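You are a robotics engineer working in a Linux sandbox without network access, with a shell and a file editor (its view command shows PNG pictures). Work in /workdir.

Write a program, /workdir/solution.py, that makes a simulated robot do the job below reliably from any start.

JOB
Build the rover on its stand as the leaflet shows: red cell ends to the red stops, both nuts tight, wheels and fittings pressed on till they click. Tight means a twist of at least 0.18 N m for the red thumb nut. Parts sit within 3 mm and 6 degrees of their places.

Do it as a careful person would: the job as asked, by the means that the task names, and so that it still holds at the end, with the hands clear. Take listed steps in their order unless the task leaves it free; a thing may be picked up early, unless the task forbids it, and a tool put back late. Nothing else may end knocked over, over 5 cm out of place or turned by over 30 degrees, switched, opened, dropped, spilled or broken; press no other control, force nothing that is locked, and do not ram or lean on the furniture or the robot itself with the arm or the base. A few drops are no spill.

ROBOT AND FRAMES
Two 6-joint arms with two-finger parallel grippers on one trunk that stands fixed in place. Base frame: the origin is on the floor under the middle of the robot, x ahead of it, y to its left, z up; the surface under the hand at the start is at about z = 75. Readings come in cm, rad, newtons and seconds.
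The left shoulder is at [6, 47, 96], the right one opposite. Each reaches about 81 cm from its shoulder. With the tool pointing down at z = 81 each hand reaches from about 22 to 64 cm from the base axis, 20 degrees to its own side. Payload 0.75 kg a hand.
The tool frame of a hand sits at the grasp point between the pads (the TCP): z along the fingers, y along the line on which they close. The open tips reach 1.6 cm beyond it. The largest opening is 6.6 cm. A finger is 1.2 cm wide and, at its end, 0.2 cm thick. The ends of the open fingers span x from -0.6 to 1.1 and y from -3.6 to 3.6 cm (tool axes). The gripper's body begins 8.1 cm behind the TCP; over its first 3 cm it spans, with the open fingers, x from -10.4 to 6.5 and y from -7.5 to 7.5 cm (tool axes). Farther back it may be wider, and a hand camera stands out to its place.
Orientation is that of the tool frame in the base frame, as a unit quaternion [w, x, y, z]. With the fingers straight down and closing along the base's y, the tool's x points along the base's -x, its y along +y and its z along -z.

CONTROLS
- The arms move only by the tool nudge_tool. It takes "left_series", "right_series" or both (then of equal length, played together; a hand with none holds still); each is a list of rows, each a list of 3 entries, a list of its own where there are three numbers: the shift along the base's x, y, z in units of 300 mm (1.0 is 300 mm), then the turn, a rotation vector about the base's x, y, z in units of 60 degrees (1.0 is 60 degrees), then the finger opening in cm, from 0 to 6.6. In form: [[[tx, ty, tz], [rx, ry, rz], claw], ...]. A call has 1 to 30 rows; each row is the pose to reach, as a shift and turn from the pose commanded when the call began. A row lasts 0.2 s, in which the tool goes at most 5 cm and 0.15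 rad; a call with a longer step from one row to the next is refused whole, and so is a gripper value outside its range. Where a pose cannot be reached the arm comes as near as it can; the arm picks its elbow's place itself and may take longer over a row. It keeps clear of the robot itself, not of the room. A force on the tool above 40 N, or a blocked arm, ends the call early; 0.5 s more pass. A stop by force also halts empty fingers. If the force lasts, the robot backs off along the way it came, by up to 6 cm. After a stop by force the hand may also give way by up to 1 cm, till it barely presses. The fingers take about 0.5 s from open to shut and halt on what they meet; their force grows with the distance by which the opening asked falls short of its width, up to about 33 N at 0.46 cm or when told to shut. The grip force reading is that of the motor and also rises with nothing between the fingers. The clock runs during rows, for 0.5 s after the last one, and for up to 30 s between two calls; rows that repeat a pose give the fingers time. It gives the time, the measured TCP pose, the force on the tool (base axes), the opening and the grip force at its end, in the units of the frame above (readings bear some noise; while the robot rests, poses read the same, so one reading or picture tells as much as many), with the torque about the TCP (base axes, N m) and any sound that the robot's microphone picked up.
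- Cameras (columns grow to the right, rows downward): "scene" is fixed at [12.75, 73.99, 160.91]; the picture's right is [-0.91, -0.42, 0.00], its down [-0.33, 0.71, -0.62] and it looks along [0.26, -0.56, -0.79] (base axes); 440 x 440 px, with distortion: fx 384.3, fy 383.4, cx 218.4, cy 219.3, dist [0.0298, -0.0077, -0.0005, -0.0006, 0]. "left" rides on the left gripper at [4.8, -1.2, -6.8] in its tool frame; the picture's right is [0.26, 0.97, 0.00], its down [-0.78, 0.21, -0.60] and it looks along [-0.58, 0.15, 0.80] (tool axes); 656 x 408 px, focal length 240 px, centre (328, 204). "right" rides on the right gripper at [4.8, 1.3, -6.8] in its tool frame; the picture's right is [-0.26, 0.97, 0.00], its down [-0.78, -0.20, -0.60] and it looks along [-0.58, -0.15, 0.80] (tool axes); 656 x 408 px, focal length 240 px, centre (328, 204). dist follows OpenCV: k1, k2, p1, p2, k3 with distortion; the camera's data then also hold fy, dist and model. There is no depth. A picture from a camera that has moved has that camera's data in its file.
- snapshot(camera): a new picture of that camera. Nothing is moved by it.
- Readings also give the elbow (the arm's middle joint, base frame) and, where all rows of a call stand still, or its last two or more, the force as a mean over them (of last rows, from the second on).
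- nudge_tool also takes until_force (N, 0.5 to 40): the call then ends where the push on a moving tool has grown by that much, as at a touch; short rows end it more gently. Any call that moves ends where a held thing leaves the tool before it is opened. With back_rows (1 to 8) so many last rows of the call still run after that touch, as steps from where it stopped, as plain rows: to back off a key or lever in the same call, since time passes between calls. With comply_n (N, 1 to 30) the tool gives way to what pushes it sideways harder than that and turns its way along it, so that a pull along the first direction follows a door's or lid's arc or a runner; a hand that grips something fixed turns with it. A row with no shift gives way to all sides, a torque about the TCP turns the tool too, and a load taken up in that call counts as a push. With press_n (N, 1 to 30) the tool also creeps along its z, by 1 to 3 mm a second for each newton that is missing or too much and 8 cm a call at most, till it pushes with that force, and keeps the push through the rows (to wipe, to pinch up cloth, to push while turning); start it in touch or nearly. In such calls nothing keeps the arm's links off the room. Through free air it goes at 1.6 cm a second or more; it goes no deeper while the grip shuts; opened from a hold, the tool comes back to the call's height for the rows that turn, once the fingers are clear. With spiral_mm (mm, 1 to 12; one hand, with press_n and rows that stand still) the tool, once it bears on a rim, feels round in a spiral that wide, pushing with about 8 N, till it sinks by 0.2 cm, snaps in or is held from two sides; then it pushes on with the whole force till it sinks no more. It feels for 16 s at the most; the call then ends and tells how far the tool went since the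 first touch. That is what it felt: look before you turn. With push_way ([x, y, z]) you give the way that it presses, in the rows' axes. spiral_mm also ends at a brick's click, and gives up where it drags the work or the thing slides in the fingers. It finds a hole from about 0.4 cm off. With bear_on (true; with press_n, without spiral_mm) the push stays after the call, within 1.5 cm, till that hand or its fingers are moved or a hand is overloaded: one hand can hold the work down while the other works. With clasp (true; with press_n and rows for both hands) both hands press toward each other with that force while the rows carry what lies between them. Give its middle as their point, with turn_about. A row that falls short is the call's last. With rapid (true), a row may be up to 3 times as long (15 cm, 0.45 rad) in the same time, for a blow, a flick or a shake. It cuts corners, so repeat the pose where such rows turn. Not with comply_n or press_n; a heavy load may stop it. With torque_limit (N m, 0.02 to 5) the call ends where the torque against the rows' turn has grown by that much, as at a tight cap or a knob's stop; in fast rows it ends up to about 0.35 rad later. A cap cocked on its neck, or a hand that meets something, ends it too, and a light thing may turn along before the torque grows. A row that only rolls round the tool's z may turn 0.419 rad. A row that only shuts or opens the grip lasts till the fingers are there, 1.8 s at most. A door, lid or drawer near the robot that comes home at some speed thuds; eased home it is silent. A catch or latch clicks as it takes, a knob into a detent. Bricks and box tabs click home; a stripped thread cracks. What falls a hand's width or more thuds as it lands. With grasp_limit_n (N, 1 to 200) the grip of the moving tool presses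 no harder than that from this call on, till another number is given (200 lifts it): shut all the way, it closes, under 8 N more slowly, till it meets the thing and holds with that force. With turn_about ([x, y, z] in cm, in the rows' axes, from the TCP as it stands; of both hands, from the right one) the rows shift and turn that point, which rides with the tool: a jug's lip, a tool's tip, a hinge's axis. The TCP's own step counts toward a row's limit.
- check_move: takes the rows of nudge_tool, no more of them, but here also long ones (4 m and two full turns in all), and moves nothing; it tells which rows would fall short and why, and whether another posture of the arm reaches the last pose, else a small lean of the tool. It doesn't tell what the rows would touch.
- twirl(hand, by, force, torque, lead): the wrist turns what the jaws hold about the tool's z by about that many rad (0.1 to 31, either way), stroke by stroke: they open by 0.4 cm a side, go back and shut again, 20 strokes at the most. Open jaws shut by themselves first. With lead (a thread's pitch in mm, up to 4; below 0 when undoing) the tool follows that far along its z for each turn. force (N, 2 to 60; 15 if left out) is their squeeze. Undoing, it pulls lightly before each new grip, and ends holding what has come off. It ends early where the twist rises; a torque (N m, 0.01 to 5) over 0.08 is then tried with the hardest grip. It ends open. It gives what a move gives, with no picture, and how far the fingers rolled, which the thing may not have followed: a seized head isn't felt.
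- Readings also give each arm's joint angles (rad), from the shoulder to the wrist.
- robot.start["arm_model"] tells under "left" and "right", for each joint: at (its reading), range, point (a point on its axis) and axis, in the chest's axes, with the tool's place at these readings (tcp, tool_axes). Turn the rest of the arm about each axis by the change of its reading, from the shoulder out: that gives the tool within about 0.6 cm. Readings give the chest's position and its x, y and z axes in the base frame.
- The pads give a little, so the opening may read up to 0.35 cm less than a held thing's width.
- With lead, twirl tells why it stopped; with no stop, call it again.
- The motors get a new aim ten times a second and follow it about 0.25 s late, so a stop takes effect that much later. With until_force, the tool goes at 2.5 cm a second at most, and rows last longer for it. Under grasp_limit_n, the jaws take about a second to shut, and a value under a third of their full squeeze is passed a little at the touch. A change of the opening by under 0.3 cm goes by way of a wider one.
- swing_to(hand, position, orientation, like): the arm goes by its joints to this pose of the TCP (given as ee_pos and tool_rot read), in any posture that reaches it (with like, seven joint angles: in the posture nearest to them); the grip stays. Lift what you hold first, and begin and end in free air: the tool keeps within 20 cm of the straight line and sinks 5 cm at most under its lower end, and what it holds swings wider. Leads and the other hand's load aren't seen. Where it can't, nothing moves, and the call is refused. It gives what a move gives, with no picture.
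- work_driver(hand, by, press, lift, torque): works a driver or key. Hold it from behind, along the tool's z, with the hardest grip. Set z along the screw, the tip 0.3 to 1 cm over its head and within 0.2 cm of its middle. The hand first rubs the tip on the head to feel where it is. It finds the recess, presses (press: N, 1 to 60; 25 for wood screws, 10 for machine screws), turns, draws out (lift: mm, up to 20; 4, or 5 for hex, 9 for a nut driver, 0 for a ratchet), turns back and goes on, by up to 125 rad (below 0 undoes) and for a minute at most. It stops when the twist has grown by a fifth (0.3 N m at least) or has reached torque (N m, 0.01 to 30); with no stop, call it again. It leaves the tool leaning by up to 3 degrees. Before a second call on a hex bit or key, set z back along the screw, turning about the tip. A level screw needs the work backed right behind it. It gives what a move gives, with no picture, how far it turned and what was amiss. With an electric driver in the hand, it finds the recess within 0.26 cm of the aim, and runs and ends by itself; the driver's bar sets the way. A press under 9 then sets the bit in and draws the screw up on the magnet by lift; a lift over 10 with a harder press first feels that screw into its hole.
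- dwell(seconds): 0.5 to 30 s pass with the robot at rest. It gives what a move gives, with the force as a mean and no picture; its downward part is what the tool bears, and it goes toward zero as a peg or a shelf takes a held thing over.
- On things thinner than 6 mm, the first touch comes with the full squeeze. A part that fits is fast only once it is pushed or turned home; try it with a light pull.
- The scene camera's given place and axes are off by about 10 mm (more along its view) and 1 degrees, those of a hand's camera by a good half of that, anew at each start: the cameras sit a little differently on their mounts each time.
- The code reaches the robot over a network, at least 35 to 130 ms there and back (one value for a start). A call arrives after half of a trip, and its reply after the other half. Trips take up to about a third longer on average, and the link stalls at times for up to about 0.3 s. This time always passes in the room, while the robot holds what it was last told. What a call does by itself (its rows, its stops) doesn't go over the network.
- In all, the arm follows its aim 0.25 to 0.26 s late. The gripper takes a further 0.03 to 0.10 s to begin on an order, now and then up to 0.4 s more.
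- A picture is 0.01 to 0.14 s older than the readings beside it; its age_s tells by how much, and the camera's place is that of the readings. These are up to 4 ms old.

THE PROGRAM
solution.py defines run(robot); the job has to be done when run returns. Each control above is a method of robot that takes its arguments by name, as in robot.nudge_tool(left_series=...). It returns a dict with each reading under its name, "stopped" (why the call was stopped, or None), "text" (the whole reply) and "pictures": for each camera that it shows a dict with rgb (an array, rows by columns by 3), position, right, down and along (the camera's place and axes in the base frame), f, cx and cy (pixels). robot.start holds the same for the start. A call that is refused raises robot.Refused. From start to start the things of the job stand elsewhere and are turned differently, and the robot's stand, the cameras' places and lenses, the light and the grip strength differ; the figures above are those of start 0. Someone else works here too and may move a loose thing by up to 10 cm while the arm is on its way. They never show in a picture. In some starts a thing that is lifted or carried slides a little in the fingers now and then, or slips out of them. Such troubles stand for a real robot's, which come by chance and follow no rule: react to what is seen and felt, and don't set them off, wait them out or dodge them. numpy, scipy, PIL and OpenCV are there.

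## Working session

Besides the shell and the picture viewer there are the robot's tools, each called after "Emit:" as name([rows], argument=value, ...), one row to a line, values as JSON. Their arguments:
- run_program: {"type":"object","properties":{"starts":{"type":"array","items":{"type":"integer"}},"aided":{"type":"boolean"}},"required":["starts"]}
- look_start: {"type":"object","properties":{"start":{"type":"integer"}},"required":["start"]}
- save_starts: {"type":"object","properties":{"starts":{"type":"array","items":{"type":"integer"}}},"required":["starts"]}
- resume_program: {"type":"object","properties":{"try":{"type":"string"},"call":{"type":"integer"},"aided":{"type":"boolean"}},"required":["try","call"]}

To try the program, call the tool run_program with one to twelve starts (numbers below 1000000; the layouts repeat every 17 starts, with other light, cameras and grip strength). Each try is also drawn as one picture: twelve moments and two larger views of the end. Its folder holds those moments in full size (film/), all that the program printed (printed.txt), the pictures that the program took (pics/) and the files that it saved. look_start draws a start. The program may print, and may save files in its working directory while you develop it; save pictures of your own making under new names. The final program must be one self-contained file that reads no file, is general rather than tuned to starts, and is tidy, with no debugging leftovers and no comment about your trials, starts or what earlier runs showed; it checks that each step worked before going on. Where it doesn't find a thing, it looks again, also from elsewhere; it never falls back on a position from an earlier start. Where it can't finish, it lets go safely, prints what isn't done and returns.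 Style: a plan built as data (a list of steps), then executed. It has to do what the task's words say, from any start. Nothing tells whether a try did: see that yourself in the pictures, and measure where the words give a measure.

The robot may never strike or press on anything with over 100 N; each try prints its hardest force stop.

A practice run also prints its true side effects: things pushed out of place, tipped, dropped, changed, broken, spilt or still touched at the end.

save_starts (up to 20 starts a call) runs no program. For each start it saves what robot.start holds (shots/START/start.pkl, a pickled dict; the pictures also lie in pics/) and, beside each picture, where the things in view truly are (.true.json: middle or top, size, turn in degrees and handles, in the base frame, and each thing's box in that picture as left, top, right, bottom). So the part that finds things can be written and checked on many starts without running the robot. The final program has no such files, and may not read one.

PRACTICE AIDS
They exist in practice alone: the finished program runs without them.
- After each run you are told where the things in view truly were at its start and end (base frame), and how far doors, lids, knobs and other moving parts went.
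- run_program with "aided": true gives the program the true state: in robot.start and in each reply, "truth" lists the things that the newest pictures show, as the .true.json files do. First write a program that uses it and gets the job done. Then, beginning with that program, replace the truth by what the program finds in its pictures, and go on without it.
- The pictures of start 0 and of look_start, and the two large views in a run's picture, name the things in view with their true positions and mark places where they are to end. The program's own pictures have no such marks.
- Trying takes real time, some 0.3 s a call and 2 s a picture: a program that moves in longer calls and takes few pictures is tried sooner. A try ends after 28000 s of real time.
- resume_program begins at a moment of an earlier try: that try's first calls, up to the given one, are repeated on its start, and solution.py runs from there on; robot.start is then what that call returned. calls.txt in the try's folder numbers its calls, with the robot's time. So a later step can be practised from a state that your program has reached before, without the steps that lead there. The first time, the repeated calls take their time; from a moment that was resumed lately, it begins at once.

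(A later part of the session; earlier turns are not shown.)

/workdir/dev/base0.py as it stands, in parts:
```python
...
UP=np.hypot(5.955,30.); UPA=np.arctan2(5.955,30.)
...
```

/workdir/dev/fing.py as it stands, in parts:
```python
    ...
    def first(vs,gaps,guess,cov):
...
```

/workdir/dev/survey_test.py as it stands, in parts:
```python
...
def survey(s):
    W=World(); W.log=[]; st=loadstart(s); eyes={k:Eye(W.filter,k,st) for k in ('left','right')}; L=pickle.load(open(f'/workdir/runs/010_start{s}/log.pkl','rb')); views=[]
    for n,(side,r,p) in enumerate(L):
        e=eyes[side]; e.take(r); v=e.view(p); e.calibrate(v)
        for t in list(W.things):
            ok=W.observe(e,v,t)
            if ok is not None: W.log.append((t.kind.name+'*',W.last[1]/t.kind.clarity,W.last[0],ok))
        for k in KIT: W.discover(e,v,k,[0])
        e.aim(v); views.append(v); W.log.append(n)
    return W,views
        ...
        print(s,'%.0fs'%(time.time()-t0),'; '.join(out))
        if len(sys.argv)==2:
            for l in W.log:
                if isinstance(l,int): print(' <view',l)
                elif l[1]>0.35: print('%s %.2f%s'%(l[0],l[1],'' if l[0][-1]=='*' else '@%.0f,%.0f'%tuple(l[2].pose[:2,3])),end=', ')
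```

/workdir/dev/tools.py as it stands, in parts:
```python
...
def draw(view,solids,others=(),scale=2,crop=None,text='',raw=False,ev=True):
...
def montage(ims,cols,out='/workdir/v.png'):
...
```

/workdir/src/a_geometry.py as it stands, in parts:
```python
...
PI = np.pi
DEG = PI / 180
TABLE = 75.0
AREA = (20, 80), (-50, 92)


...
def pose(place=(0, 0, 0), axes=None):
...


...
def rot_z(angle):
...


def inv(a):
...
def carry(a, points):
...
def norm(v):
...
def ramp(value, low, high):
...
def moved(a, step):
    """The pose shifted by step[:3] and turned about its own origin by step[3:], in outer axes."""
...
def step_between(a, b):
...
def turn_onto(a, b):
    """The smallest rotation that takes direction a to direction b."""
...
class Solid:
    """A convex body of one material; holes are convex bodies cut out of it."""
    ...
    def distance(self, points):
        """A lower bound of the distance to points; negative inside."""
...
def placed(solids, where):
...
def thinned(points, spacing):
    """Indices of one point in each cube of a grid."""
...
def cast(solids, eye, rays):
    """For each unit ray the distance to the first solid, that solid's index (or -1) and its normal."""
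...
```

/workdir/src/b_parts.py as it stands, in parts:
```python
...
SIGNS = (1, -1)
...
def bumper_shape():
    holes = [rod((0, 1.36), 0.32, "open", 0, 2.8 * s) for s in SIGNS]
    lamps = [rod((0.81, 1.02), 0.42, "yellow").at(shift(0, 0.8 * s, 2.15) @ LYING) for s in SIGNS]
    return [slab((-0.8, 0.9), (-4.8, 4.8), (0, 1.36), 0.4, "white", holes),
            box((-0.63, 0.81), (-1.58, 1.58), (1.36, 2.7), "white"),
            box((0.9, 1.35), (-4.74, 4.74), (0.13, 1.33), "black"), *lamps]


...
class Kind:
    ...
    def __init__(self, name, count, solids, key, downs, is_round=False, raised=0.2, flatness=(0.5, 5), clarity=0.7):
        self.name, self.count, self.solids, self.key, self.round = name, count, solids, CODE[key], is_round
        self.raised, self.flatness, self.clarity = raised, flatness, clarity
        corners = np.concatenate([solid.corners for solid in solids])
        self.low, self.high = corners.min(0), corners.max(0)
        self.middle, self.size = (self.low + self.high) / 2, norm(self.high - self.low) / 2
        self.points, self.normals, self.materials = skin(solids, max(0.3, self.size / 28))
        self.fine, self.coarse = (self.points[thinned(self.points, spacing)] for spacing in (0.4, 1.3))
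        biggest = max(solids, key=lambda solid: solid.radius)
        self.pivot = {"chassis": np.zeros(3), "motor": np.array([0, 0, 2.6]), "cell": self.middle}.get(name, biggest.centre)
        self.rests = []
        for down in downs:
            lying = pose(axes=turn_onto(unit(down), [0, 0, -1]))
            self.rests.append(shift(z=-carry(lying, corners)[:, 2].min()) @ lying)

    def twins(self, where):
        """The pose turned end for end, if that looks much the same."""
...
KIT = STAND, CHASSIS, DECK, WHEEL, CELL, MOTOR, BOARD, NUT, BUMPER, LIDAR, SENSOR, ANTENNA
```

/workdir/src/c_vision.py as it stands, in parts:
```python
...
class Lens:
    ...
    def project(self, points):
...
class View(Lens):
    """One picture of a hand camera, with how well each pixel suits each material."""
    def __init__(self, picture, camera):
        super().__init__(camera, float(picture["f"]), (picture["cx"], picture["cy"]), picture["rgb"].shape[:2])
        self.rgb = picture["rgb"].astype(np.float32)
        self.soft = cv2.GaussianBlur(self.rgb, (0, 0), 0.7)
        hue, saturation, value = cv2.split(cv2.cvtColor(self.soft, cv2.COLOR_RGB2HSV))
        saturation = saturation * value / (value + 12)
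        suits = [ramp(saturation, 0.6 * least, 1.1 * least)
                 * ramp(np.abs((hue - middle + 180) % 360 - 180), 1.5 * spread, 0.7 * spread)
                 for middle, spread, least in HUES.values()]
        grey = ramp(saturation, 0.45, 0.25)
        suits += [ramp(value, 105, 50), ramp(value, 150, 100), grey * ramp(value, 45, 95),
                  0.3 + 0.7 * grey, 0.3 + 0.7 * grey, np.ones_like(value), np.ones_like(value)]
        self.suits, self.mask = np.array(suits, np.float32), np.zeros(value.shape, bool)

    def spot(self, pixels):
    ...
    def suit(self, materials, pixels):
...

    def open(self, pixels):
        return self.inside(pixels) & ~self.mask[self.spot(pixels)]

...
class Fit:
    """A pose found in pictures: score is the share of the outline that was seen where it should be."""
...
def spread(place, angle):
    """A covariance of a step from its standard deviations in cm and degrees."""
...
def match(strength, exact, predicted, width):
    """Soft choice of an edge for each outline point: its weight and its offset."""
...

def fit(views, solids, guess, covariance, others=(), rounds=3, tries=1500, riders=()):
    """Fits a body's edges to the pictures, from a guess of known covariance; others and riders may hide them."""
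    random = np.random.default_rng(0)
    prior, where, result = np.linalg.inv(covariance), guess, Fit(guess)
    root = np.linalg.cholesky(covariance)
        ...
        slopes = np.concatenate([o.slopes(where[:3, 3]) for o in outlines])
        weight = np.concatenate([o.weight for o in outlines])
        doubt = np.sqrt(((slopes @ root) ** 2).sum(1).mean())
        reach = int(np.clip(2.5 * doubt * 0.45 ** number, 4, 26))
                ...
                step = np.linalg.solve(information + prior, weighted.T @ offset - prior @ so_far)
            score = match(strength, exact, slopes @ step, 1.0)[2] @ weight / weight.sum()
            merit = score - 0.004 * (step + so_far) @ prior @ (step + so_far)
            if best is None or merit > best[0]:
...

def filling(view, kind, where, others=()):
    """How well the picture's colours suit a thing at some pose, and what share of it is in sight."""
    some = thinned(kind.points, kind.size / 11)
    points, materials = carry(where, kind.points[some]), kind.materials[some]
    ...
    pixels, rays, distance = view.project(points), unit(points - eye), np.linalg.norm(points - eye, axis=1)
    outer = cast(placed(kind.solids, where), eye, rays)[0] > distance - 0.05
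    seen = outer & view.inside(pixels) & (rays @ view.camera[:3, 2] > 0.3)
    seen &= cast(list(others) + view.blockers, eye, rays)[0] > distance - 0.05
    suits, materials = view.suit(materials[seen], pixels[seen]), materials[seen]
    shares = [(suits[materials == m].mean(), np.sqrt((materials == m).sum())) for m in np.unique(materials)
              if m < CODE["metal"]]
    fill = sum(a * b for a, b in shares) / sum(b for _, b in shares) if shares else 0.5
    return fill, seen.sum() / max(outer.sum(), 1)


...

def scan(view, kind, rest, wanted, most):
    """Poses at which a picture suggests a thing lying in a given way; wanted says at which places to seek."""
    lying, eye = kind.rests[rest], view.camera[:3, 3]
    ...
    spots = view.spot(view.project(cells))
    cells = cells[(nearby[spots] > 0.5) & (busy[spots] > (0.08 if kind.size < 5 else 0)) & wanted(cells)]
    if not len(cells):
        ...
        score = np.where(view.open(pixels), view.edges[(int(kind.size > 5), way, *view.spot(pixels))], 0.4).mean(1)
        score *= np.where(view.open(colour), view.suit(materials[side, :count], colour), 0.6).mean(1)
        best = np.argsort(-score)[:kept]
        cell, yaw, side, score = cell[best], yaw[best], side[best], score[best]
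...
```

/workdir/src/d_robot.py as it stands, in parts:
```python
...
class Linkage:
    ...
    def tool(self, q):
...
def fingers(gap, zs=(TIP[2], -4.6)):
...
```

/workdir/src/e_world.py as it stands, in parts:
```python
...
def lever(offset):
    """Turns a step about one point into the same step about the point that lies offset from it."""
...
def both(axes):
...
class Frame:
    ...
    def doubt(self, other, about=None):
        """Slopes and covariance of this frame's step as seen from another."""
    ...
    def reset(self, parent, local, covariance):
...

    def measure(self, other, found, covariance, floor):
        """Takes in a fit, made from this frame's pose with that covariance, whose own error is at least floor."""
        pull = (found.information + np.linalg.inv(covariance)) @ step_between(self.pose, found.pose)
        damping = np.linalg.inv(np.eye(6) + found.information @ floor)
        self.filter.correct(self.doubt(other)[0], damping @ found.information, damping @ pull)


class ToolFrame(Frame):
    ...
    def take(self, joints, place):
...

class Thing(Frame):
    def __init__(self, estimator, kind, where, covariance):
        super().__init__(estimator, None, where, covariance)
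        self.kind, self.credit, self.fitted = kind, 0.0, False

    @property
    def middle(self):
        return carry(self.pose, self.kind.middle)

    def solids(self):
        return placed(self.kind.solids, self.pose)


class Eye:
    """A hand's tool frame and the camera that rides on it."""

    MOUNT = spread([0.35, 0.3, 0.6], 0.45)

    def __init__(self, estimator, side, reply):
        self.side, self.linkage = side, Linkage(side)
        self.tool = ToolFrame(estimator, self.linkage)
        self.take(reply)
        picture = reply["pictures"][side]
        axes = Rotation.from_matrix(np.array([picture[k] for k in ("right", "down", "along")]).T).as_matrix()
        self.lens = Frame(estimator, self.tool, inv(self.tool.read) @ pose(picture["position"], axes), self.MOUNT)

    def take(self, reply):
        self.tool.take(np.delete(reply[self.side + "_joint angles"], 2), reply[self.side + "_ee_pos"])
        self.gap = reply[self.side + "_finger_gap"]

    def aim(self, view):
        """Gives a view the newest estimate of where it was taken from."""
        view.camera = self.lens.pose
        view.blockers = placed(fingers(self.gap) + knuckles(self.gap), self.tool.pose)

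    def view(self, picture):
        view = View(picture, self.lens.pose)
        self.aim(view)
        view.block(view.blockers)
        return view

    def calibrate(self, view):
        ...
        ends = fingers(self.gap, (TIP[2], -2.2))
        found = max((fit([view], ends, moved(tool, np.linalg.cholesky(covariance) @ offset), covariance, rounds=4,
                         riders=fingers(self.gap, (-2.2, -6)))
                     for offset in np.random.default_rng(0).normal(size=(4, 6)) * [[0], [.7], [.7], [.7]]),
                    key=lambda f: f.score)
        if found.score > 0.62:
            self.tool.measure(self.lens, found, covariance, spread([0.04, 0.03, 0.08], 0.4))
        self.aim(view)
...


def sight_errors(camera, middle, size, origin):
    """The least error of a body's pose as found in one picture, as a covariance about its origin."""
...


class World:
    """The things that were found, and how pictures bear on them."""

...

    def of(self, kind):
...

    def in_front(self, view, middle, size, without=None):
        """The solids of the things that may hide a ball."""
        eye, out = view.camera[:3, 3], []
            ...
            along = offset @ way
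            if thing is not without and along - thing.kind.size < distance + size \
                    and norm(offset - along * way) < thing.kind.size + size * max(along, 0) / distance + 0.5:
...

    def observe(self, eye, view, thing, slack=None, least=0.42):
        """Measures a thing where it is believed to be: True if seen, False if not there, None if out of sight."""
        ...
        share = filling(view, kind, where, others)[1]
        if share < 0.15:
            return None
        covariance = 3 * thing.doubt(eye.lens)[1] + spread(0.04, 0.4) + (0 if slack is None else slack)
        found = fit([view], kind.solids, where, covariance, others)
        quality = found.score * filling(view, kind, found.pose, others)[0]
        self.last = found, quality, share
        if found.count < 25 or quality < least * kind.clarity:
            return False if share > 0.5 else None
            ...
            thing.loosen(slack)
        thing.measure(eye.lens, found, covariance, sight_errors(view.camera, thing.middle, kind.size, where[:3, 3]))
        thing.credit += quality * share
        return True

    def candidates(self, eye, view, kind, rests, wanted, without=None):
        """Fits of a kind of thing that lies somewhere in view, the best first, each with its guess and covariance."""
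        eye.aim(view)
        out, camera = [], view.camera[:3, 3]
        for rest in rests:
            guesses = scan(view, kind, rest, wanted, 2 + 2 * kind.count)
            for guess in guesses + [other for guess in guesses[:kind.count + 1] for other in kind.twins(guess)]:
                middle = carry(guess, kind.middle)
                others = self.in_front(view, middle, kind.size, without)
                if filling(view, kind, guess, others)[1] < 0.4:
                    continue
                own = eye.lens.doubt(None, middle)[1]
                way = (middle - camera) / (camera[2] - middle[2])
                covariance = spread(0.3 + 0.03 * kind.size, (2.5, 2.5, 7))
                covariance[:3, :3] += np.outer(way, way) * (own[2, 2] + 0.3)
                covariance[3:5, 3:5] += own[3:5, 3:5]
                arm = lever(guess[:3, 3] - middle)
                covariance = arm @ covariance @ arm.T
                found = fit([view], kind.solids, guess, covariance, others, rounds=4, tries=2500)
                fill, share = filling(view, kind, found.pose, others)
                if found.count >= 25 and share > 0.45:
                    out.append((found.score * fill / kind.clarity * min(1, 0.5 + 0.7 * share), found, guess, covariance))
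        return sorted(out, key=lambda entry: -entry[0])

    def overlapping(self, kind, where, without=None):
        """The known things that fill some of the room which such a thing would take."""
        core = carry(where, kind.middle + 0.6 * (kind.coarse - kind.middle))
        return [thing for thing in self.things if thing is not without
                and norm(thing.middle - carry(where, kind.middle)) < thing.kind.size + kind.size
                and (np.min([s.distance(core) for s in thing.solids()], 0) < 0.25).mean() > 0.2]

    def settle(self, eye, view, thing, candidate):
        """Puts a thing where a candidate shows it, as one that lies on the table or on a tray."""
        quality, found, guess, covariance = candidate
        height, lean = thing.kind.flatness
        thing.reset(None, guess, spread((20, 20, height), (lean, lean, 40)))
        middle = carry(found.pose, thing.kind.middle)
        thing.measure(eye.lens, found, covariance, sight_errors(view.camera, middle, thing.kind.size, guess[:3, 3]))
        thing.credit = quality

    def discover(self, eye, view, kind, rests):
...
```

View /workdir/v.png

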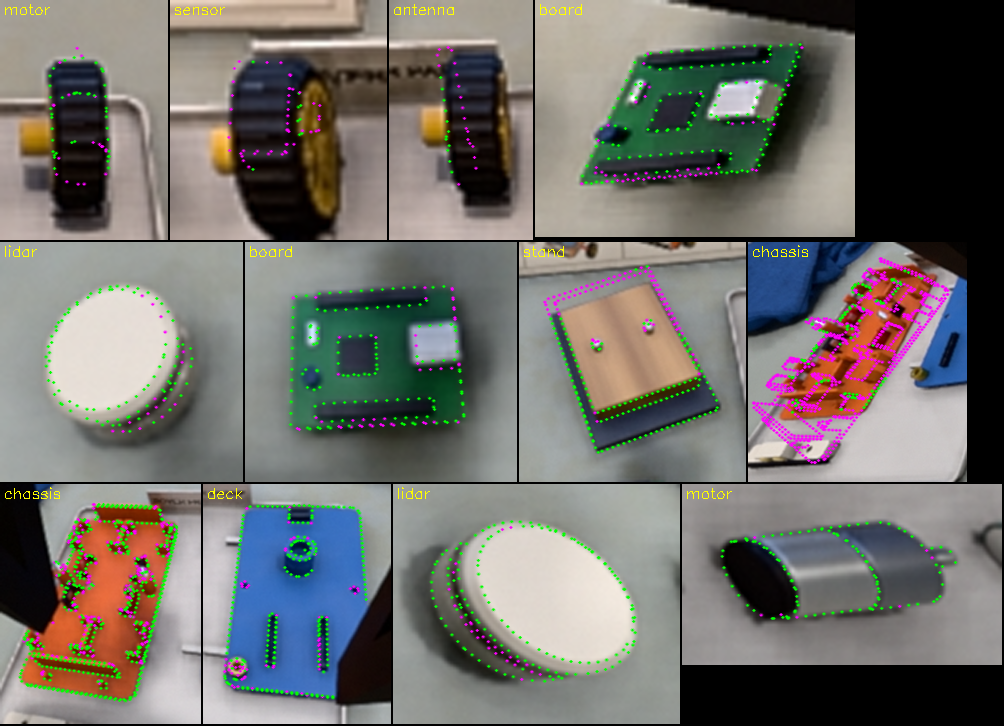

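```bash
cd /workdir; python - <<'E'
s=open('src/c_vision.py').read()
s=s.replace('''                  0.3 + 0.7 * grey, 0.3 + 0.7 * grey, np''','''                  *[(0.3 + 0.7 * grey) * (0.3 + 0.7 * ramp(value, 25, 65))] * 2, np''')
s=s.replace('''    def open(self, pixels):''','''    def cover(self, solids):
        """A mask of the pixels that some solids take up."""
        mask = np.zeros(self.mask.shape, np.uint8)
        for solid in solids:
            if ((solid.corners - self.camera[:3, 3]) @ self.camera[:3, 2]).min() > 1:
                cv2.fillConvexPoly(mask, cv2.convexHull(np.int32(self.project(solid.corners).round())), 1)
        return mask > 0

    def open(self, pixels):''')
s=s.replace("def scan(view, kind, rest, wanted, most):","def scan(view, kind, rest, wanted, taken, most):").replace("wanted says at which places to seek.","wanted places only, and not on taken pixels.")
s=s.replace("& wanted(cells)]","& ~taken[spots] & wanted(cells)]")
s=s.replace('''        score *= np.where(view.open(colour), view.suit(materials[side, :count], colour), 0.6).mean(1)
''','''        suits = np.where(taken[view.spot(colour)], 0.3, view.suit(materials[side, :count], colour))
        score *= np.where(view.open(colour), suits, 0.6).mean(1)
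''')
open('src/c_vision.py','w').write(s)
s=open('src/e_world.py').read()
a=s.index('    def candidates(')
s=s[:a]+'''    def candidates(self, eye, view, kind, rests, wanted, without=None):
        """Fits of a kind of thing that lies somewhere in view, the best first."""
        eye.aim(view)
        out, camera = [], view.camera[:3, 3]
        taken = view.cover([s for thing in self.things if thing.seen_in is view for s in thing.solids()])
        for rest in rests:
            guesses = scan(view, kind, rest, wanted, taken, 2 + kind.count)
            for guess in guesses + [other for guess in guesses[:kind.count + 1] for other in kind.twins(guess)]:
                middle = carry(guess, kind.middle)
                others = self.in_front(view, middle, kind.size, without, view)
                if filling(view, kind, guess, others)[1] < 0.4:
                    continue
                own = eye.lens.doubt(None, middle)[1]
                way = (middle - camera) / (camera[2] - middle[2]) * np.sqrt(own[2, 2] + 0.3)
                covariance = spread(0.3 + 0.03 * kind.size, (2.5, 2.5, 7))
                covariance[:3, :3] += np.outer(way, way)
                covariance[3:5, 3:5] += own[3:5, 3:5]
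                arm = lever(guess[:3, 3] - middle)
                covariance = arm @ covariance @ arm.T
                for depth in (0, -1.2, 1.2) if norm(way) * kind.size > 8 else (0,):
                    start = pose(depth * way) @ guess
                    found = fit([view], kind.solids, start, covariance, others, rounds=4, tries=2500)
                    fill, share = filling(view, kind, found.pose, others)
                    if found.count >= 25 and share > 0.45:
                        quality = found.score * fill / kind.clarity * min(1, 0.5 + 0.7 * share)
                        out.append(Candidate(quality, found, start, covariance, view.camera))
        return sorted(out, key=lambda candidate: -candidate.quality)

    def overlapping(self, kind, where):
        """The known things that fill some of the room which such a thing would take."""
        core = carry(where, kind.middle + 0.6 * (kind.coarse - kind.middle))
        return [thing for thing in self.things
                if norm(thing.middle - carry(where, kind.middle)) < thing.kind.size + kind.size
                and (np.min([s.distance(core) for s in thing.solids()], 0) < 0.25).mean() > 0.2]

    def adopt(self, eye, view, thing, candidate, afresh):
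        """Measures a thing by a candidate; afresh forgets all but that it lies on the table or on a tray."""
        eye.aim(view)
        found, guess, covariance = candidate.seen_from(view.camera)
        kind = thing.kind
        if afresh:
            height, lean = kind.flatness
            rest = max(kind.rests, key=lambda rest: rest[2, :3] @ guess[2, :3])
            level = pose(carry(found.pose, kind.middle), turn_onto(found.pose[:3, :3] @ rest[2, :3], UP) @ found.pose[:3, :3])
            level[2, 3] = TABLE + kind.raised + carry(rest, kind.middle)[2]
            thing.reset(None, level @ pose(-kind.middle), spread((20, 20, height), (lean, lean, 40)))
            thing.credit = 0
        elif kind.round:
            thing.spin(found.pose)
        floor = sight_errors(view.camera, carry(found.pose, kind.middle), kind.size, guess[:3, 3])
        thing.measure(eye.lens, found, guess, covariance, floor)
        thing.credit, thing.seen_in = thing.credit + candidate.quality, view

    def discover(self, eye, view, kind, rests):
        """Takes in the things of a kind that a view shows and that weren't yet seen in it."""
        for candidate in self.candidates(eye, view, kind, rests, lambda cells: cells[:, 0] > 0):
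            eye.aim(view)
            where = candidate.seen_from(view.camera)[0].pose
            self.log.append((kind.name, candidate.quality, candidate.found))
            rivals = self.overlapping(kind, where)
            if candidate.quality < 0.62 or any(rival.seen_in is view for rival in rivals):
                continue
            same = [thing for thing in self.of(kind) if thing.seen_in is not view and thing.might_be(where, eye.lens)]
            if len(same) == 1:
                self.adopt(eye, view, same[0], candidate, False)
            elif not same and all(rival.credit < candidate.quality for rival in rivals):
                self.things = [thing for thing in self.things if thing not in rivals] + [Thing(self.filter, kind)]
                self.adopt(eye, view, self.things[-1], candidate, True)
'''
s=s.replace('''    def in_front(self, view, middle, size, without=None):
        """The solids of the things that may hide a ball."""''','''    def in_front(self, view, middle, size, without=None, seen_in=None):
        """The solids of the things that may hide a ball; with seen_in, only of things seen in that view."""''')
s=s.replace("if thing is not without and along","if thing is not without and seen_in in (None, thing.seen_in) and along")
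s=s.replace("thing.measure(eye.lens, found, covariance, sight_errors(view.camera, thing.middle, kind.size, where[:3, 3]))\n        thing.credit += quality * share",
 "thing.measure(eye.lens, found, where, covariance, sight_errors(view.camera, thing.middle, kind.size, where[:3, 3]))\n        thing.credit, thing.seen_in = thing.credit + quality * share, view")
s=s.replace("        if share < 0.15:\n            return None\n        covariance = 3 * thing.doubt(eye.lens)[1] + spread(0.04, 0.4) + (0 if slack is None else slack)\n",
"        covariance = 3 * thing.doubt(eye.lens)[1] + spread(0.04, 0.4) + (0 if slack is None else slack)\n        if share < 0.15 or kind.count > 1 and np.trace(thing.doubt(eye.lens, thing.middle)[1][:3, :3]) > 1.5 ** 2:\n            return None\n")
s=s.replace('''    def measure(self, other, found, covariance, floor):
        """Takes in a fit, made from this frame's pose with that covariance, whose own error is at least floor."""
        pull = (found.information + np.linalg.inv(covariance)) @ step_between(self.pose, found.pose)
''','''    def measure(self, other, found, guess, covariance, floor):
        """Takes in a fit, made from a guess with that covariance, whose own error is at least floor."""
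        pull = found.information @ step_between(self.pose, found.pose) + np.linalg.solve(covariance, step_between(guess, found.pose))
''')
s=s.replace('''        found = max((fit([view], ends, moved(tool, np.linalg.cholesky(covariance) @ offset), covariance, rounds=4,
                         riders=fingers(self.gap, (-2.2, -6)))
                     for offset in np.random.default_rng(0).normal(size=(4, 6)) * [[0], [.7], [.7], [.7]]),
                    key=lambda f: f.score)
''','''        guesses = [moved(tool, np.linalg.cholesky(covariance) @ offset)
                   for offset in np.random.default_rng(0).normal(size=(4, 6)) * [[0], [.7], [.7], [.7]]]
        found, guess = max(((fit([view], ends, guess, covariance, rounds=4, riders=fingers(self.gap, (-2.2, -6))), guess)
                            for guess in guesses), key=lambda pair: pair[0].score)
''').replace("self.tool.measure(self.lens, found, covariance,","self.tool.measure(self.lens, found, guess, covariance,")
a=s.index('class Thing(Frame)'); b=s.index('class Eye:')
s=s[:a]+'''class Thing(Frame):
    def __init__(self, estimator, kind):
        super().__init__(estimator, None, np.eye(4), np.eye(6))
        self.kind, self.credit, self.seen_in, self.fitted = kind, 0.0, None, False

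    @property
    def middle(self):
        return carry(self.pose, self.kind.middle)

    def solids(self):
        return placed(self.kind.solids, self.pose)

    def spin(self, toward):
        """Turns the frame of a round thing about its axis, as near as can be to some pose."""
        own = inv(self.pose) @ toward
        self.local = self.local @ rot_z(np.arctan2(own[1, 0] - own[0, 1], own[0, 0] + own[1, 1]))

    def might_be(self, where, seen_from):
        offset = carry(where, self.kind.middle) - self.middle
        covariance = self.doubt(seen_from, self.middle)[1][:3, :3] + 0.4 ** 2 * np.eye(3)
        axes = [2] if self.kind.round else [0, 1, 2]
        alike = (np.abs if self.kind is STAND else np.array)((where[:3, axes] * self.pose[:3, axes]).sum(0))
        return offset @ np.linalg.solve(covariance, offset) < 16 and alike.min() > 0.9


class Candidate:
    """A fit of some kind of thing in one view."""

    def __init__(self, quality, found, guess, covariance, camera):
        self.quality, self.found, self.guess, self.covariance, self.camera = quality, found, guess, covariance, camera

    def seen_from(self, camera):
        """Fit, guess and covariance for a newer estimate of the camera's pose."""
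        since = camera @ inv(self.camera)
        axes, old = both(since), self.found
        found = Fit(since @ old.pose, old.score, old.count, axes @ old.information @ axes.T)
        return found, since @ self.guess, axes @ self.covariance @ axes.T


'''+s[b:]
s=s.replace("        elif kind.round:\n            thing.spin(found.pose)\n","        elif kind.round or kind is STAND:\n            thing.spin(found.pose)\n")
s=s.replace('''        self.local = self.local @ rot_z(np.arctan2(own[1, 0] - own[0, 1], own[0, 0] + own[1, 1]))''','''        angle = np.arctan2(own[1, 0] - own[0, 1], own[0, 0] + own[1, 1])
        self.local = self.local @ rot_z(angle if self.kind.round else PI * round(angle / PI))''').replace("Turns the frame of a round thing about its axis, as near as can be to some pose.","Turns the frame as near to some pose as the thing's symmetry allows.")
open('src/e_world.py','w').write(s)
s=open('src/a_geometry.py').read().replace("TABLE = 75.0\n","TABLE = 75.0\nUP = np.array([0, 0, 1.0])\n")
open('src/a_geometry.py','w').write(s)
E
python dev/survey_test.py 17
```

```text
17 33s sta 2.7/e1.1; cha 1.5/e1.2; dec!! 0.8/e1.5 1.8/e1.0; whe 2.5/e1.0 2.4/e1.0 2.5/e1.0 2.8/e1.1; cel 1.5/e1.0 1.3/e1.1; mot!! 1.0/e0.8 1.0/e0.9; boa!! 1.4@39,15,76.3 0.9@39,15,76.2; nut 1.2/e0.7 1.1/e0.8; bum!! 0.7/e1.3 0.6@31,57,78.3; lid!! 1.1@39,23,75.5 0.9@39,24,76.1; sen!! ; ant!! 
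wheel 0.87@55,-5, wheel 0.87@55,-19, wheel 0.86@55,-6, wheel 0.83@55,-19, wheel 0.83@55,-5, wheel 0.76@55,-19, wheel 0.76@56,-12, wheel 0.74@55,-17, wheel 0.68@55,-10, wheel 0.68@55,-23, wheel 0.67@54,-12, wheel 0.66@55,-10, wheel 0.66@56,-12, wheel 0.62@53,-23, wheel 0.62@55,-10, wheel 0.59@56,-17, wheel 0.58@57,-9, wheel 0.57@55,-12, wheel 0.57@56,2, wheel 0.56@54,-23, wheel 0.56@53,-13, wheel 0.53@56,2, wheel 0.53@56,-17, wheel 0.53@55,-17, wheel 0.52@57,-9, wheel 0.51@56,-16, wheel 0.50@55,-10, wheel 0.44@54,-4, wheel 0.37@55,-12, wheel 0.36@53,-17, cell 0.94@44,-16, cell 0.90@49,-16, motor 0.40@42,-7, board 0.76@40,13, board 0.36@41,14, bumper 0.37@28,-19, lidar 0.65@39,19, lidar 0.44@40,-49,  <view 0
wheel* 1.06, wheel* 0.94, wheel* 1.08, stand 1.01@55,14, stand 0.99@55,14, stand 0.98@55,14, wheel 1.08@56,2, wheel 1.07@56,2, wheel 0.98@56,-2, wheel 0.98@56,-2, wheel 0.53@56,-20, wheel 0.42@57,-2, motor 0.55@57,-19, motor 0.45@55,-32, bumper 0.36@68,15, lidar 0.36@62,-22, sensor 0.57@71,-15, sensor 0.47@74,-12,  <view 1
wheel* 0.83, wheel* 0.93, wheel* 0.99, cell* 0.73, cell* 0.61, stand* 1.03, wheel* 0.90, lidar 0.37@67,-6, sensor 0.61@71,-15, sensor 0.60@70,-15, sensor 0.60@71,-15, sensor 0.50@73,-12, sensor 0.41@74,-12,  <view 2
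stand* 0.44, wheel* 0.81, deck 0.78@45,43, deck 0.72@45,43, deck 0.62@45,42, deck 0.47@44,40, deck 0.47@44,42, deck 0.46@44,40, board 0.64@36,16, nut 1.18@25,33, nut 1.16@25,33, bumper 0.36@61,15, lidar 0.90@36,26, antenna 0.50@27,59,  <view 3
lidar* 0.75, chassis 0.69@43,57, chassis 0.68@43,57, chassis 0.66@43,57, chassis 0.55@43,57, chassis 0.54@43,57, chassis 0.54@43,57, deck 0.66@47,40, board 0.86@38,14, board 0.55@38,14, nut 1.08@26,31, nut 0.87@26,30, bumper 0.71@29,56, lidar 0.49@66,29, lidar 0.44@30,38,  <view 4
motor 0.56@30,57, motor 0.45@32,54, motor 0.35@28,61, bumper 0.62@29,55, bumper 0.54@29,53, sensor 0.56@42,40,  <view 5
chassis* 0.62, deck* 0.74, motor 0.40@60,50, bumper 0.54@49,64, bumper 0.45@46,64, bumper 0.39@49,64, sensor 0.38@64,74, sensor 0.37@63,74,  <view 6
stand* 0.81, chassis* 0.76, deck* 0.89, lidar 0.35@45,48, sensor 0.45@65,73,  <view 7
wheel* 0.83, wheel* 0.80, wheel* 0.83, stand* 0.94, wheel* 1.10, chassis* 0.87, deck* 0.94, motor 1.04@49,-6, motor 0.97@49,3, bumper 0.40@66,12, bumper 0.37@59,52, lidar 0.40@70,19,  <view 8
```

```bash
cd /workdir; python - <<'E'
s=open('src/e_world.py').read()
s=s.replace('''        if share < 0.15 or kind.count > 1 and np.trace(thing.doubt(eye.lens, thing.middle)[1][:3, :3]) > 1.5 ** 2:
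            return None
''','''        sideways = view.camera[:3, :2].T @ thing.doubt(eye.lens, thing.middle)[1][:3, :3] @ view.camera[:3, :2]
        if share < 0.15 or np.sqrt(np.trace(sideways)) > 0.05 * norm(thing.middle - view.camera[:3, 3]):
            return None
''').replace("least=0.42","least=0.55")
s=s.replace('''        quality = found.score * filling(view, kind, found.pose, others)[0]
''','''        quality = found.score * filling(view, kind, found.pose, others)[0] / kind.clarity
''').replace("quality < least * kind.clarity","quality < least")
s=s.replace("thing.measure(eye.lens, found, where, covariance, sight_errors(view.camera, thing.middle, kind.size, where[:3, 3]))","thing.measure(eye.lens, found, where, covariance, sight_errors(view.camera, kind, where, quality * share ** 0.3))")
s=s.replace('''        floor = sight_errors(view.camera, carry(found.pose, kind.middle), kind.size, guess[:3, 3])
''','''        floor = sight_errors(view.camera, kind, found.pose, 0.85 * candidate.quality)
''')
a=s.index('def sight_errors'); b=s.index('class World')
s=s[:a]+'''def sight_errors(camera, kind, where, quality):
    """The least error of a thing's pose as found in one picture."""
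    middle = carry(where, kind.middle)
    way = middle - camera[:3, 3]
    across = 0.3 * norm(way) / 240 / min(quality, 1) ** 2.5
    floor = spread(across, 1.5 * across / kind.size / DEG)
    floor[:3, :3] += np.outer(way, way) * (across / kind.size) ** 2
    arm = lever(where[:3, 3] - middle)
    return arm @ floor @ arm.T


'''+s[b:]
s=s.replace('''            if len(same) == 1:
                self.adopt(eye, view, same[0], candidate, False)
            elif not same and all(rival.credit < candidate.quality for rival in rivals):
''','''            if len(same) == 1:
                self.adopt(eye, view, same[0], candidate, False)
            elif not same and all(rival.credit < candidate.quality * (3 if rival.kind is kind else 1) for rival in rivals):
''')
open('src/e_world.py','w').write(s)
s=open('dev/survey_test.py').read().replace("W.last[1]/t.kind.clarity","W.last[1]")
s=s.replace("        if len(sys.argv)==2:","""        Q={}
        for l in W.log:
            if not isinstance(l,int): Q.setdefault(l[0].strip('*'),[]).append(l[1])
        pickle.dump(([(t.kind.name,t.pose,t.credit) for t in W.things],[(l if isinstance(l,int) else (l[0],l[1],l[2].pose,l[2].score)) for l in W.log],[v.camera for v in views]),open(f'/tmp/sv{s}.pkl','wb'))
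        if len(sys.argv)==2:""")
open('dev/survey_test.py','w').write(s)
E
python dev/survey_test.py 17 18 20 21 22 23 > /tmp/o1 & python dev/survey_test.py 24 25 27 28 31 33 > /tmp/o2; wait; cat /tmp/o1 /tmp/o2
```

```text
17 51s sta 1.8/e1.2; cha 2.1/e1.1; dec 2.7/e1.1; whe!! 3.4/e1.5 2.8/e1.5 2.8/e1.5 2.1/e1.7 1.3/e0.8; cel 1.7/e1.6 1.5/e1.6; mot!! 1.1/e1.1 1.0/e1.1; boa!! 0.7@40,16,76.3 0.8@40,15,76.3; nut 2.0/e0.7 0.9/e1.0; bum!! 1.6/e1.0 0.6@50,64,76.4; lid 2.2@39,24,76.7; sen!! ; ant!! 
18 45s sta 2.9/e0.3; cha 2.3/e0.2; dec!! 0.9/e0.6 0.9/e0.5 3.0/e0.3; whe!! 3.2/e0.3 2.9/e0.3 3.3/e0.3 2.3/e0.3 0.8/e1.1 0.8/e1.4 0.8/e1.3; cel 0.9/e0.4 0.7/e0.4; mot 1.8/e0.5 2.0/e0.4 1.7/e0.3 1.7/e0.4; boa 1.5@39,30,76.1; nut 3.6/e0.2 2.6/e0.3; bum 1.8/e0.2; lid 3.1@32,-11,77.2; sen 1.5@40,20,75.7; ant!! 0.8@60,32,79.7 1.3@40,-11,80.0
20 44s sta 3.1/e0.5; cha!! 1.7/e0.3 2.2/e0.3 1.3/e0.3; dec!! 2.8/e0.4 0.9/e0.5 0.9/e0.5; whe!! 3.0/e0.8 3.2/e0.5 3.0/e0.6 3.2/e0.5 0.9@23,7,78.1; cel 2.1/e0.8 2.8/e0.7; mot 1.7/e0.7 0.9/e0.7 0.9/e0.7 0.9/e0.7; boa 1.9@33,20,76.0; nut 3.6/e0.5 2.5/e0.3; bum 0.6/e2.3; lid 1.1@71,-25,76.9; sen 1.0@39,0,75.6; ant!! 
21 44s sta 2.6/e0.9; cha 2.3/e1.1; dec!! 2.9/e1.0 0.9/e1.1 0.7/e1.3; whe!! 3.0/e1.3 5.8/e1.3 4.3/e1.3 3.0/e1.3 0.8@28,26,78.5 0.9@28,53,78.3; cel 3.5/e1.0 2.6/e0.9; mot 3.1/e1.2 3.6/e1.3 1.0/e1.2 0.9/e1.3; boa 1.5@36,9,75.9; nut 1.8/e1.0 1.7/e1.1; bum!! 1.7/e0.9 0.7@50,36,76.4; lid 1.9@32,-20,77.2; sen 2.1@66,11,75.8; ant!! 0.9@41,-24,79.2 0.6@40,-21,79.8
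22 44s sta 4.9/e0.6; cha!! 2.1/e0.5 2.5/e0.5 2.4/e0.5 1.3/e2.4 1.0/e2.4 1.1/e2.4; dec!! 4.2/e0.5 0.7/e0.8; whe 3.0/e0.8 4.2/e0.7 2.9/e0.8 5.0/e0.7; cel 2.9/e0.7 3.1/e0.6; mot 3.5/e0.7 3.4/e0.7 1.0/e0.6 1.0/e0.7; boa 1.8@33,12,76.0; nut!! 1.2/e0.6 1.2/e0.5 2.5/e0.5; bum 1.7/e0.5; lid 3.7@57,-27,77.1; sen!! 1.9@39,-8,76.1 0.9@39,-8,76.0; ant!! 
23 36s sta 4.7/e0.1; cha 2.5/e0.2; dec!! 0.9/e0.7 0.9/e0.4 3.8/e0.1; whe 2.9/e0.5 3.3/e0.4 3.6/e0.5 3.4/e0.5; cel 1.6/e0.4 2.0/e0.4; mot 1.1/e0.5 1.1/e0.5 1.0/e0.4 1.0/e0.5; boa!! ; nut!! 2.3/e0.3 1.1/e0.2 1.1/e0.2; bum 0.9/e0.2; lid 0.7@27,-22,77.5; sen 0.7@36,-33,75.8; ant!! 
24 54s sta 2.9/e0.3; cha 2.0/e0.4; dec!! 3.7/e0.3 1.0/e0.3 0.9/e0.3; whe!! 3.2/e0.8 0.6@30,-28,78.3 1.0/e1.4 2.0/e1.5 1.9/e1.4; cel 2.1/e0.8 0.8/e0.7; mot 2.3/e0.6 1.6/e0.5 1.7/e0.6 1.0/e0.6; boa 1.7@48,21,76.2; nut 2.3/e0.1 2.3/e0.7; bum 1.0/e0.2; lid 2.9@66,-17,77.2; sen 2.2@39,-16,75.8; ant!! 1.1@36,-11,79.9 0.8@46,24,79.7
25 50s sta 2.7/e0.1; cha!! 2.1/e0.3 1.0/e1.8 0.8/e1.8 0.8/e1.8; dec!! 3.2/e0.2 1.1/e0.2 1.0/e0.2; whe!! 4.4/e0.3 3.7/e0.2 3.8/e0.2 0.8@33,-24,78.4 3.2/e0.2 0.9/e1.2 1.7/e1.2 0.6/e1.3; cel 2.7/e0.3 2.7/e0.2; mot 2.1/e0.2 2.6/e0.2 1.8/e0.2 0.9/e0.2; boa 0.8@35,0,76.4; nut 2.4/e0.2 1.1/e0.6; bum!! 0.6@45,-13,76.5 2.1/e0.4; lid 3.1@50,21,77.1; sen 2.8@30,-16,75.7; ant!! 0.6@59,-21,79.9 2.5@35,-11,80.0
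27 43s sta 2.8/e0.6; cha 2.1/e0.7; dec 2.2/e0.7; whe 2.9/e0.5 2.6/e0.5 0.9/e1.7 1.9/e1.7; cel 0.9/e0.5 0.9/e0.5; mot!! 1.7/e0.6 1.7/e0.5 1.1/e0.6; boa!! ; nut 2.6/e0.5 3.2/e0.7; bum 1.6/e0.7; lid 2.0@35,-17,77.2; sen 2.4@28,-2,76.0; ant 1.8@35,-9,79.5
28 39s sta 4.6/e0.7; cha!! 1.9/e0.5 1.2/e0.5 1.4/e0.5; dec!! 2.3/e0.6 0.7/e0.6 0.7/e0.6; whe 3.8/e1.1 4.3/e1.0 4.4/e1.0 1.3/e1.9; cel 0.9/e1.2 0.8/e1.2; mot 2.0/e1.1 1.0/e0.9 1.8/e1.0 1.1/e1.0; boa 0.9@32,4,76.4; nut!! 1.2/e0.7 2.1/e0.8 1.2/e0.7; bum 1.8/e0.6; lid 3.0@56,25,77.2; sen 1.0@41,25,75.7; ant 1.3@34,-6,79.8
31 43s sta 4.0/e0.4; cha!! 2.0/e0.3 0.7/e2.2 0.7/e2.2 0.8/e2.2; dec!! 0.9/e0.4 1.9/e0.3 2.0/e0.3; whe!! 3.1/e0.4 2.9/e0.5 0.6@30,-29,78.3 0.6@32,-24,78.6 3.3/e0.4 4.0/e0.4; cel 2.1/e0.4 2.4/e0.4; mot!! 2.2/e0.5 2.0/e0.5 1.7/e0.4 2.0/e0.3 0.7@79,26,76.5; boa 1.7@34,22,76.1; nut 2.3/e0.3 3.1/e0.4; bum!! 0.7@36,-21,76.4 0.6@39,-23,76.6 0.6/e1.7; lid 2.3@34,6,77.4; sen 0.7@40,-17,75.9; ant 0.8@35,-11,79.8
33 37s sta 1.8/e0.7; cha!! 1.2/e0.7 1.2/e0.7 1.2/e0.7; dec 3.6/e0.8; whe 3.0/e0.6 2.7/e0.6 2.7/e0.6 2.1/e0.9; cel 2.1/e0.7 0.9/e0.8; mot 1.0/e0.6 1.0/e0.7 1.0/e0.7 0.9/e0.8; boa 2.2@30,-1,76.3; nut 2.0/e0.7 0.9/e0.5; bum!! 0.6@38,-20,76.6 1.0/e0.7; lid 2.4@33,35,77.1; sen 1.6@51,15,75.8; ant 2.5@36,-16,79.9
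```

```bash
cd /workdir; python - <<'E'
s=open('src/e_world.py').read()
s=s.replace('''        core = carry(where, kind.middle + 0.6 * (kind.coarse - kind.middle))
        return [thing for thing in self.things
                if norm(thing.middle - carry(where, kind.middle)) < thing.kind.size + kind.size
                and (np.min([s.distance(core) for s in thing.solids()], 0) < 0.25).mean() > 0.2]
''','''        return [thing for thing in self.things
                if norm(thing.middle - carry(where, kind.middle)) < thing.kind.size + kind.size
                and (thing.kind.hull.distance(carry(inv(thing.pose) @ where, kind.coarse)) < 0.3).mean() > 0.3]
''')
open('src/e_world.py','w').write(s)
s=open('src/b_parts.py').read()
s=s.replace("        self.points, self.normals","        self.hull = Solid(corners[ConvexHull(corners).vertices], \"open\")\n        self.points, self.normals")
open('src/b_parts.py','w').write(s)
E
cat > /tmp/a.py <<'E'
exec(open('/workdir/dev/survey_test.py').read().split("\nif __name__")[0])
ims=[]
def show(s,name,xy,qmin=0.3):
    things,log,cams=pickle.load(open(f'/tmp/sv{s}.pkl','rb')); L=pickle.load(open(f'/workdir/runs/010_start{s}/log.pkl','rb')); n=0; best=None
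    k=[k for k in KIT if k.name==name][0]
    for l in log:
        if isinstance(l,int): n=l+1
        elif l[0]==name and norm(carry(l[2],k.middle)[:2]-xy)<5 and (best is None or l[1]>best[0][1]): best=(l,n)
    if best is None: print('none',s,name); return
    l,n=best; v=View(L[n][2],cams[n]); f=fit([v],k.solids,l[2],spread(1,3),rounds=4)
    px=v.project(carry(f.pose,k.middle)); ims.append(draw(v,placed(k.solids,f.pose),scale=260,crop=[int(max(0,px[0]-60)),int(max(0,px[1]-45)),int(min(656,px[0]+60)),int(min(408,px[1]+45))],text='%d %s v%d %.2f'%(s,name,n,l[1])))
for a in ((20,'wheel',(23,7)),(21,'wheel',(28,26)),(21,'wheel',(28,53)),(25,'wheel',(33,-24)),(18,'antenna',(60,32)),(24,'antenna',(46,24)),(21,'bumper',(50,36)),(31,'bumper',(36,-21)),(31,'motor',(79,26)),(17,'antenna',(36,-20)),(20,'antenna',(36,-15)),(17,'sensor',(71,-15)),(20,'bumper',(32,55)),(31,'bumper',(32,55)),(23,'sensor',(36,-33))): show(*a)
montage(ims,5)
E
python /tmp/a.py
```

```text
none 17 antenna
none 20 antenna
none 31 bumper
```

View /workdir/v.png

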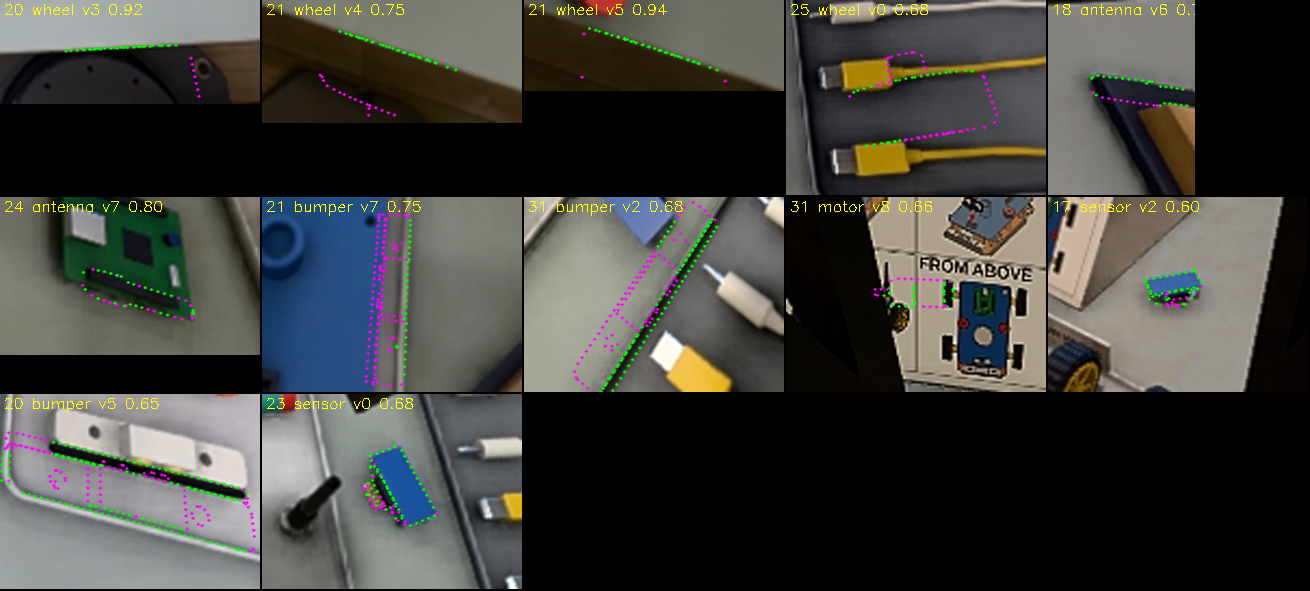

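```bash
cd /workdir; python - <<'E'
s=open('src/c_vision.py').read()
s=s.replace('''            score = match(strength, exact, slopes @ step, 1.0)[2] @ weight / weight.sum()
''','''            score = agreement(match(strength, exact, slopes @ step, 1.0)[2], weight, normal)
''').replace('''        weight = np.concatenate([o.weight for o in outlines])
''','''        weight, normal = np.concatenate([o.weight for o in outlines]), np.concatenate([o.normal for o in outlines])
''').replace('''def fit(views''','''def agreement(matched, weight, normal):
    """The share of an outline that is matched, with extra weight on the direction in which it is least so."""
    angles = np.arange(6) * PI / 6
    facing = weight[:, None] * (normal @ np.array([np.cos(angles), np.sin(angles)])) ** 6
    mean = matched @ weight / weight.sum()
    return 0.65 * mean + 0.35 * ((matched @ facing + mean) / (facing.sum(0) + 2)).min()


def fit(views''')
s=s.replace('''    shares = [(suits[materials == m].mean(), np.sqrt((materials == m).sum())) for m in np.unique(materials)
              if m < CODE["metal"]]
    fill = sum(a * b for a, b in shares) / sum(b for _, b in shares) if shares else 0.5
''','''    shares = [(suits[materials == m].mean(), np.sqrt((materials == m).sum())) for m in np.unique(materials)]
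    fill = np.exp(sum(np.log(0.1 + 0.9 * a) * b for a, b in shares) / sum(b for _, b in shares)) if shares else 0.5
''').replace('''    outer = cast(placed(kind.solids, where), eye, rays)[0] > distance - 0.05
''','''    outer = (cast(placed(kind.solids, where), eye, rays)[0] > distance - 0.05) & (materials != CODE["faint"])
''').replace("some = thinned(kind.points, kind.size / 11)","some = kind.sample")
open('src/c_vision.py','w').write(s)
s=open('src/b_parts.py').read()
s=s.replace("        self.fine, self.coarse","        self.sample = thinned(self.points + 50 * self.materials[:, None], self.size / 14)\n        self.fine, self.coarse")
s=s.replace('''    holes = [rod((0, 1.36), 0.32, "open", 0, 2.8 * s) for s in SIGNS]
    lamps''','''    holes = [rod((0, 1.36), 0.32, "open", 0, 2.8 * s) for s in SIGNS]
    lamps''')
open('src/b_parts.py','w').write(s)
s=open('src/e_world.py').read()
s=s.replace("if found.count >= 25 and share > 0.45:","if found.count >= 20 and share > (0.5 if kind.size > 8 else 0.65):")
open('src/e_world.py','w').write(s)
E
cat > dev/oracle_q.py <<'E'
# quality of the best candidate near each known true place, and of the best elsewhere, per view, with calibrated cameras
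exec(open('/workdir/dev/survey_test.py').read().split("\nif __name__")[0])
res={}
for s in map(int,sys.argv[2:]):
    things,log,cams=pickle.load(open(f'/tmp/sv{s}.pkl','rb')); n=0
    for l in log:
        if isinstance(l,int): n=l+1; continue
        name=l[0].strip('*'); k=[k for k in KIT if k.name==name][0]
        own=sorted([t for t in things if t[0]==name],key=lambda t:-t[2])[:k.count]
        near=[i for i,t in enumerate(own) if norm(carry(l[2],k.middle)[:2]-carry(t[1],k.middle)[:2])<3.5]
        key=(s,n,near[0] if near else -1); d=res.setdefault(name,{}); d[key]=max(d.get(key,0),l[1])
for name,d in res.items():
    T=np.array([q for k,q in d.items() if k[2]>=0]); F=np.sort([q for k,q in d.items() if k[2]<0])[::-1]
    print(name,len(T),np.percentile(T,[10,30,50,70,90]) if len(T) else '', 'false',F[:5])
E
python dev/survey_test.py 17 18 20 21 22 23 > /tmp/o1 & python dev/survey_test.py 24 25 27 28 31 33 > /tmp/o2; wait; cat /tmp/o1 /tmp/o2 | sed 's/; [a-z]\{3\} [^;]*//g' | cut -c1-260; python dev/oracle_q.py x 17 18 20 21 22 23 24 25 27 28 31 33
```

```text
17 44s sta 2.7/e0.9; mot!! 1.0/e0.5 0.9/e0.7; sen!! 
18 41s sta 2.8/e0.3; cel!! 0.8/e0.4; mot!! 0.7@50,-44,76.6 2.0/e0.5 2.1/e0.4 1.9/e0.4 1.9/e0.4
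20 39s sta 3.0/e0.5; whe!! 2.8/e0.8 2.8/e0.6 3.2/e0.5 3.1/e0.5 0.7@23,2,78.2; sen!! ; ant!! 
21 37s sta 2.4/e1.0; nut!! 1.7/e1.0 0.8/e0.9 0.8/e1.0
22 34s sta 3.5/e0.6; nut!! 1.2/e0.6 1.2/e0.5 1.1/e0.5 2.4/e0.4; bum!! ; sen!! 1.4@39,-8,76.0 0.7@39,-8,75.8
23 27s sta 2.9/e0.1; boa!! ; nut!! 3.5/e0.2 1.0/e0.3 1.0/e0.3; sen!! ; ant!! 
24 44s sta 2.7/e0.1; ant!! 1.1@35,-11,79.7 0.7@46,24,79.7
25 39s sta 2.6/e0.1; whe!! 4.0/e0.2 4.3/e0.2 3.4/e0.2 4.3/e0.2 0.8/e1.2 0.7/e1.5; nut!! 1.0/e0.1 0.9/e0.2 2.2/e0.4
27 38s sta 2.6/e0.6; boa!! ; sen!! 0.6@27,-2,75.9 0.6@27,-2,75.9
28 32s sta 4.3/e1.3; whe!! 4.1/e2.3 4.3/e2.1 1.4@53,-7,78.5; mot!! 0.7@58,4,76.7 2.4/e2.2 1.0/e1.9 1.7/e2.0 1.0/e2.2; sen!! ; ant!! 1.0@33,-2,79.4 1.2@33,-7,79.8
31 33s sta 3.8/e0.3
33 32s sta 1.7/e0.7; ant!! 2.0@36,-16,80.1 0.7@36,-20,79.5
stand 48 [0.78 0.92 0.98 1.05 1.13] false [0.54 0.49 0.42 0.41 0.38]
wheel 193 [0.75 0.86 0.94 0.99 1.06] false [0.97 0.88 0.86 0.81 0.76]
cell 63 [0.55 0.64 0.7  0.76 0.83] false [0.61 0.56 0.56 0.46 0.26]
motor 135 [0.43 0.62 0.86 1.   1.08] false [0.67 0.66 0.62 0.6  0.55]
board 24 [0.36 0.7  0.75 0.86 0.89] false [0.66 0.33 0.21 0.19 0.19]
bumper 22 [0.44 0.67 0.72 0.77 0.92] false [0.47 0.46 0.45 0.45 0.44]
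lidar 31 [0.78 0.9  0.91 0.95 1.05] false [0.53 0.51 0.47 0.45 0.45]
sensor 23 [0.44 0.5  0.63 0.67 0.79] false [0.58 0.56 0.52 0.51 0.47]
antenna 17 [0.77 0.98 1.05 1.11 1.15] false [0.69 0.67 0.6  0.5  0.49]
deck 56 [0.61 0.68 0.76 0.82 0.91] false [0.53 0.5  0.35 0.35 0.26]
chassis 44 [0.63 0.7  0.77 0.81 0.89] false [0.13 0.12 0.11 0.1  0.1 ]
nut 63 [0.89 1.02 1.11 1.15 1.24] false [0.85 0.17 0.15 0.14 0.13]
```

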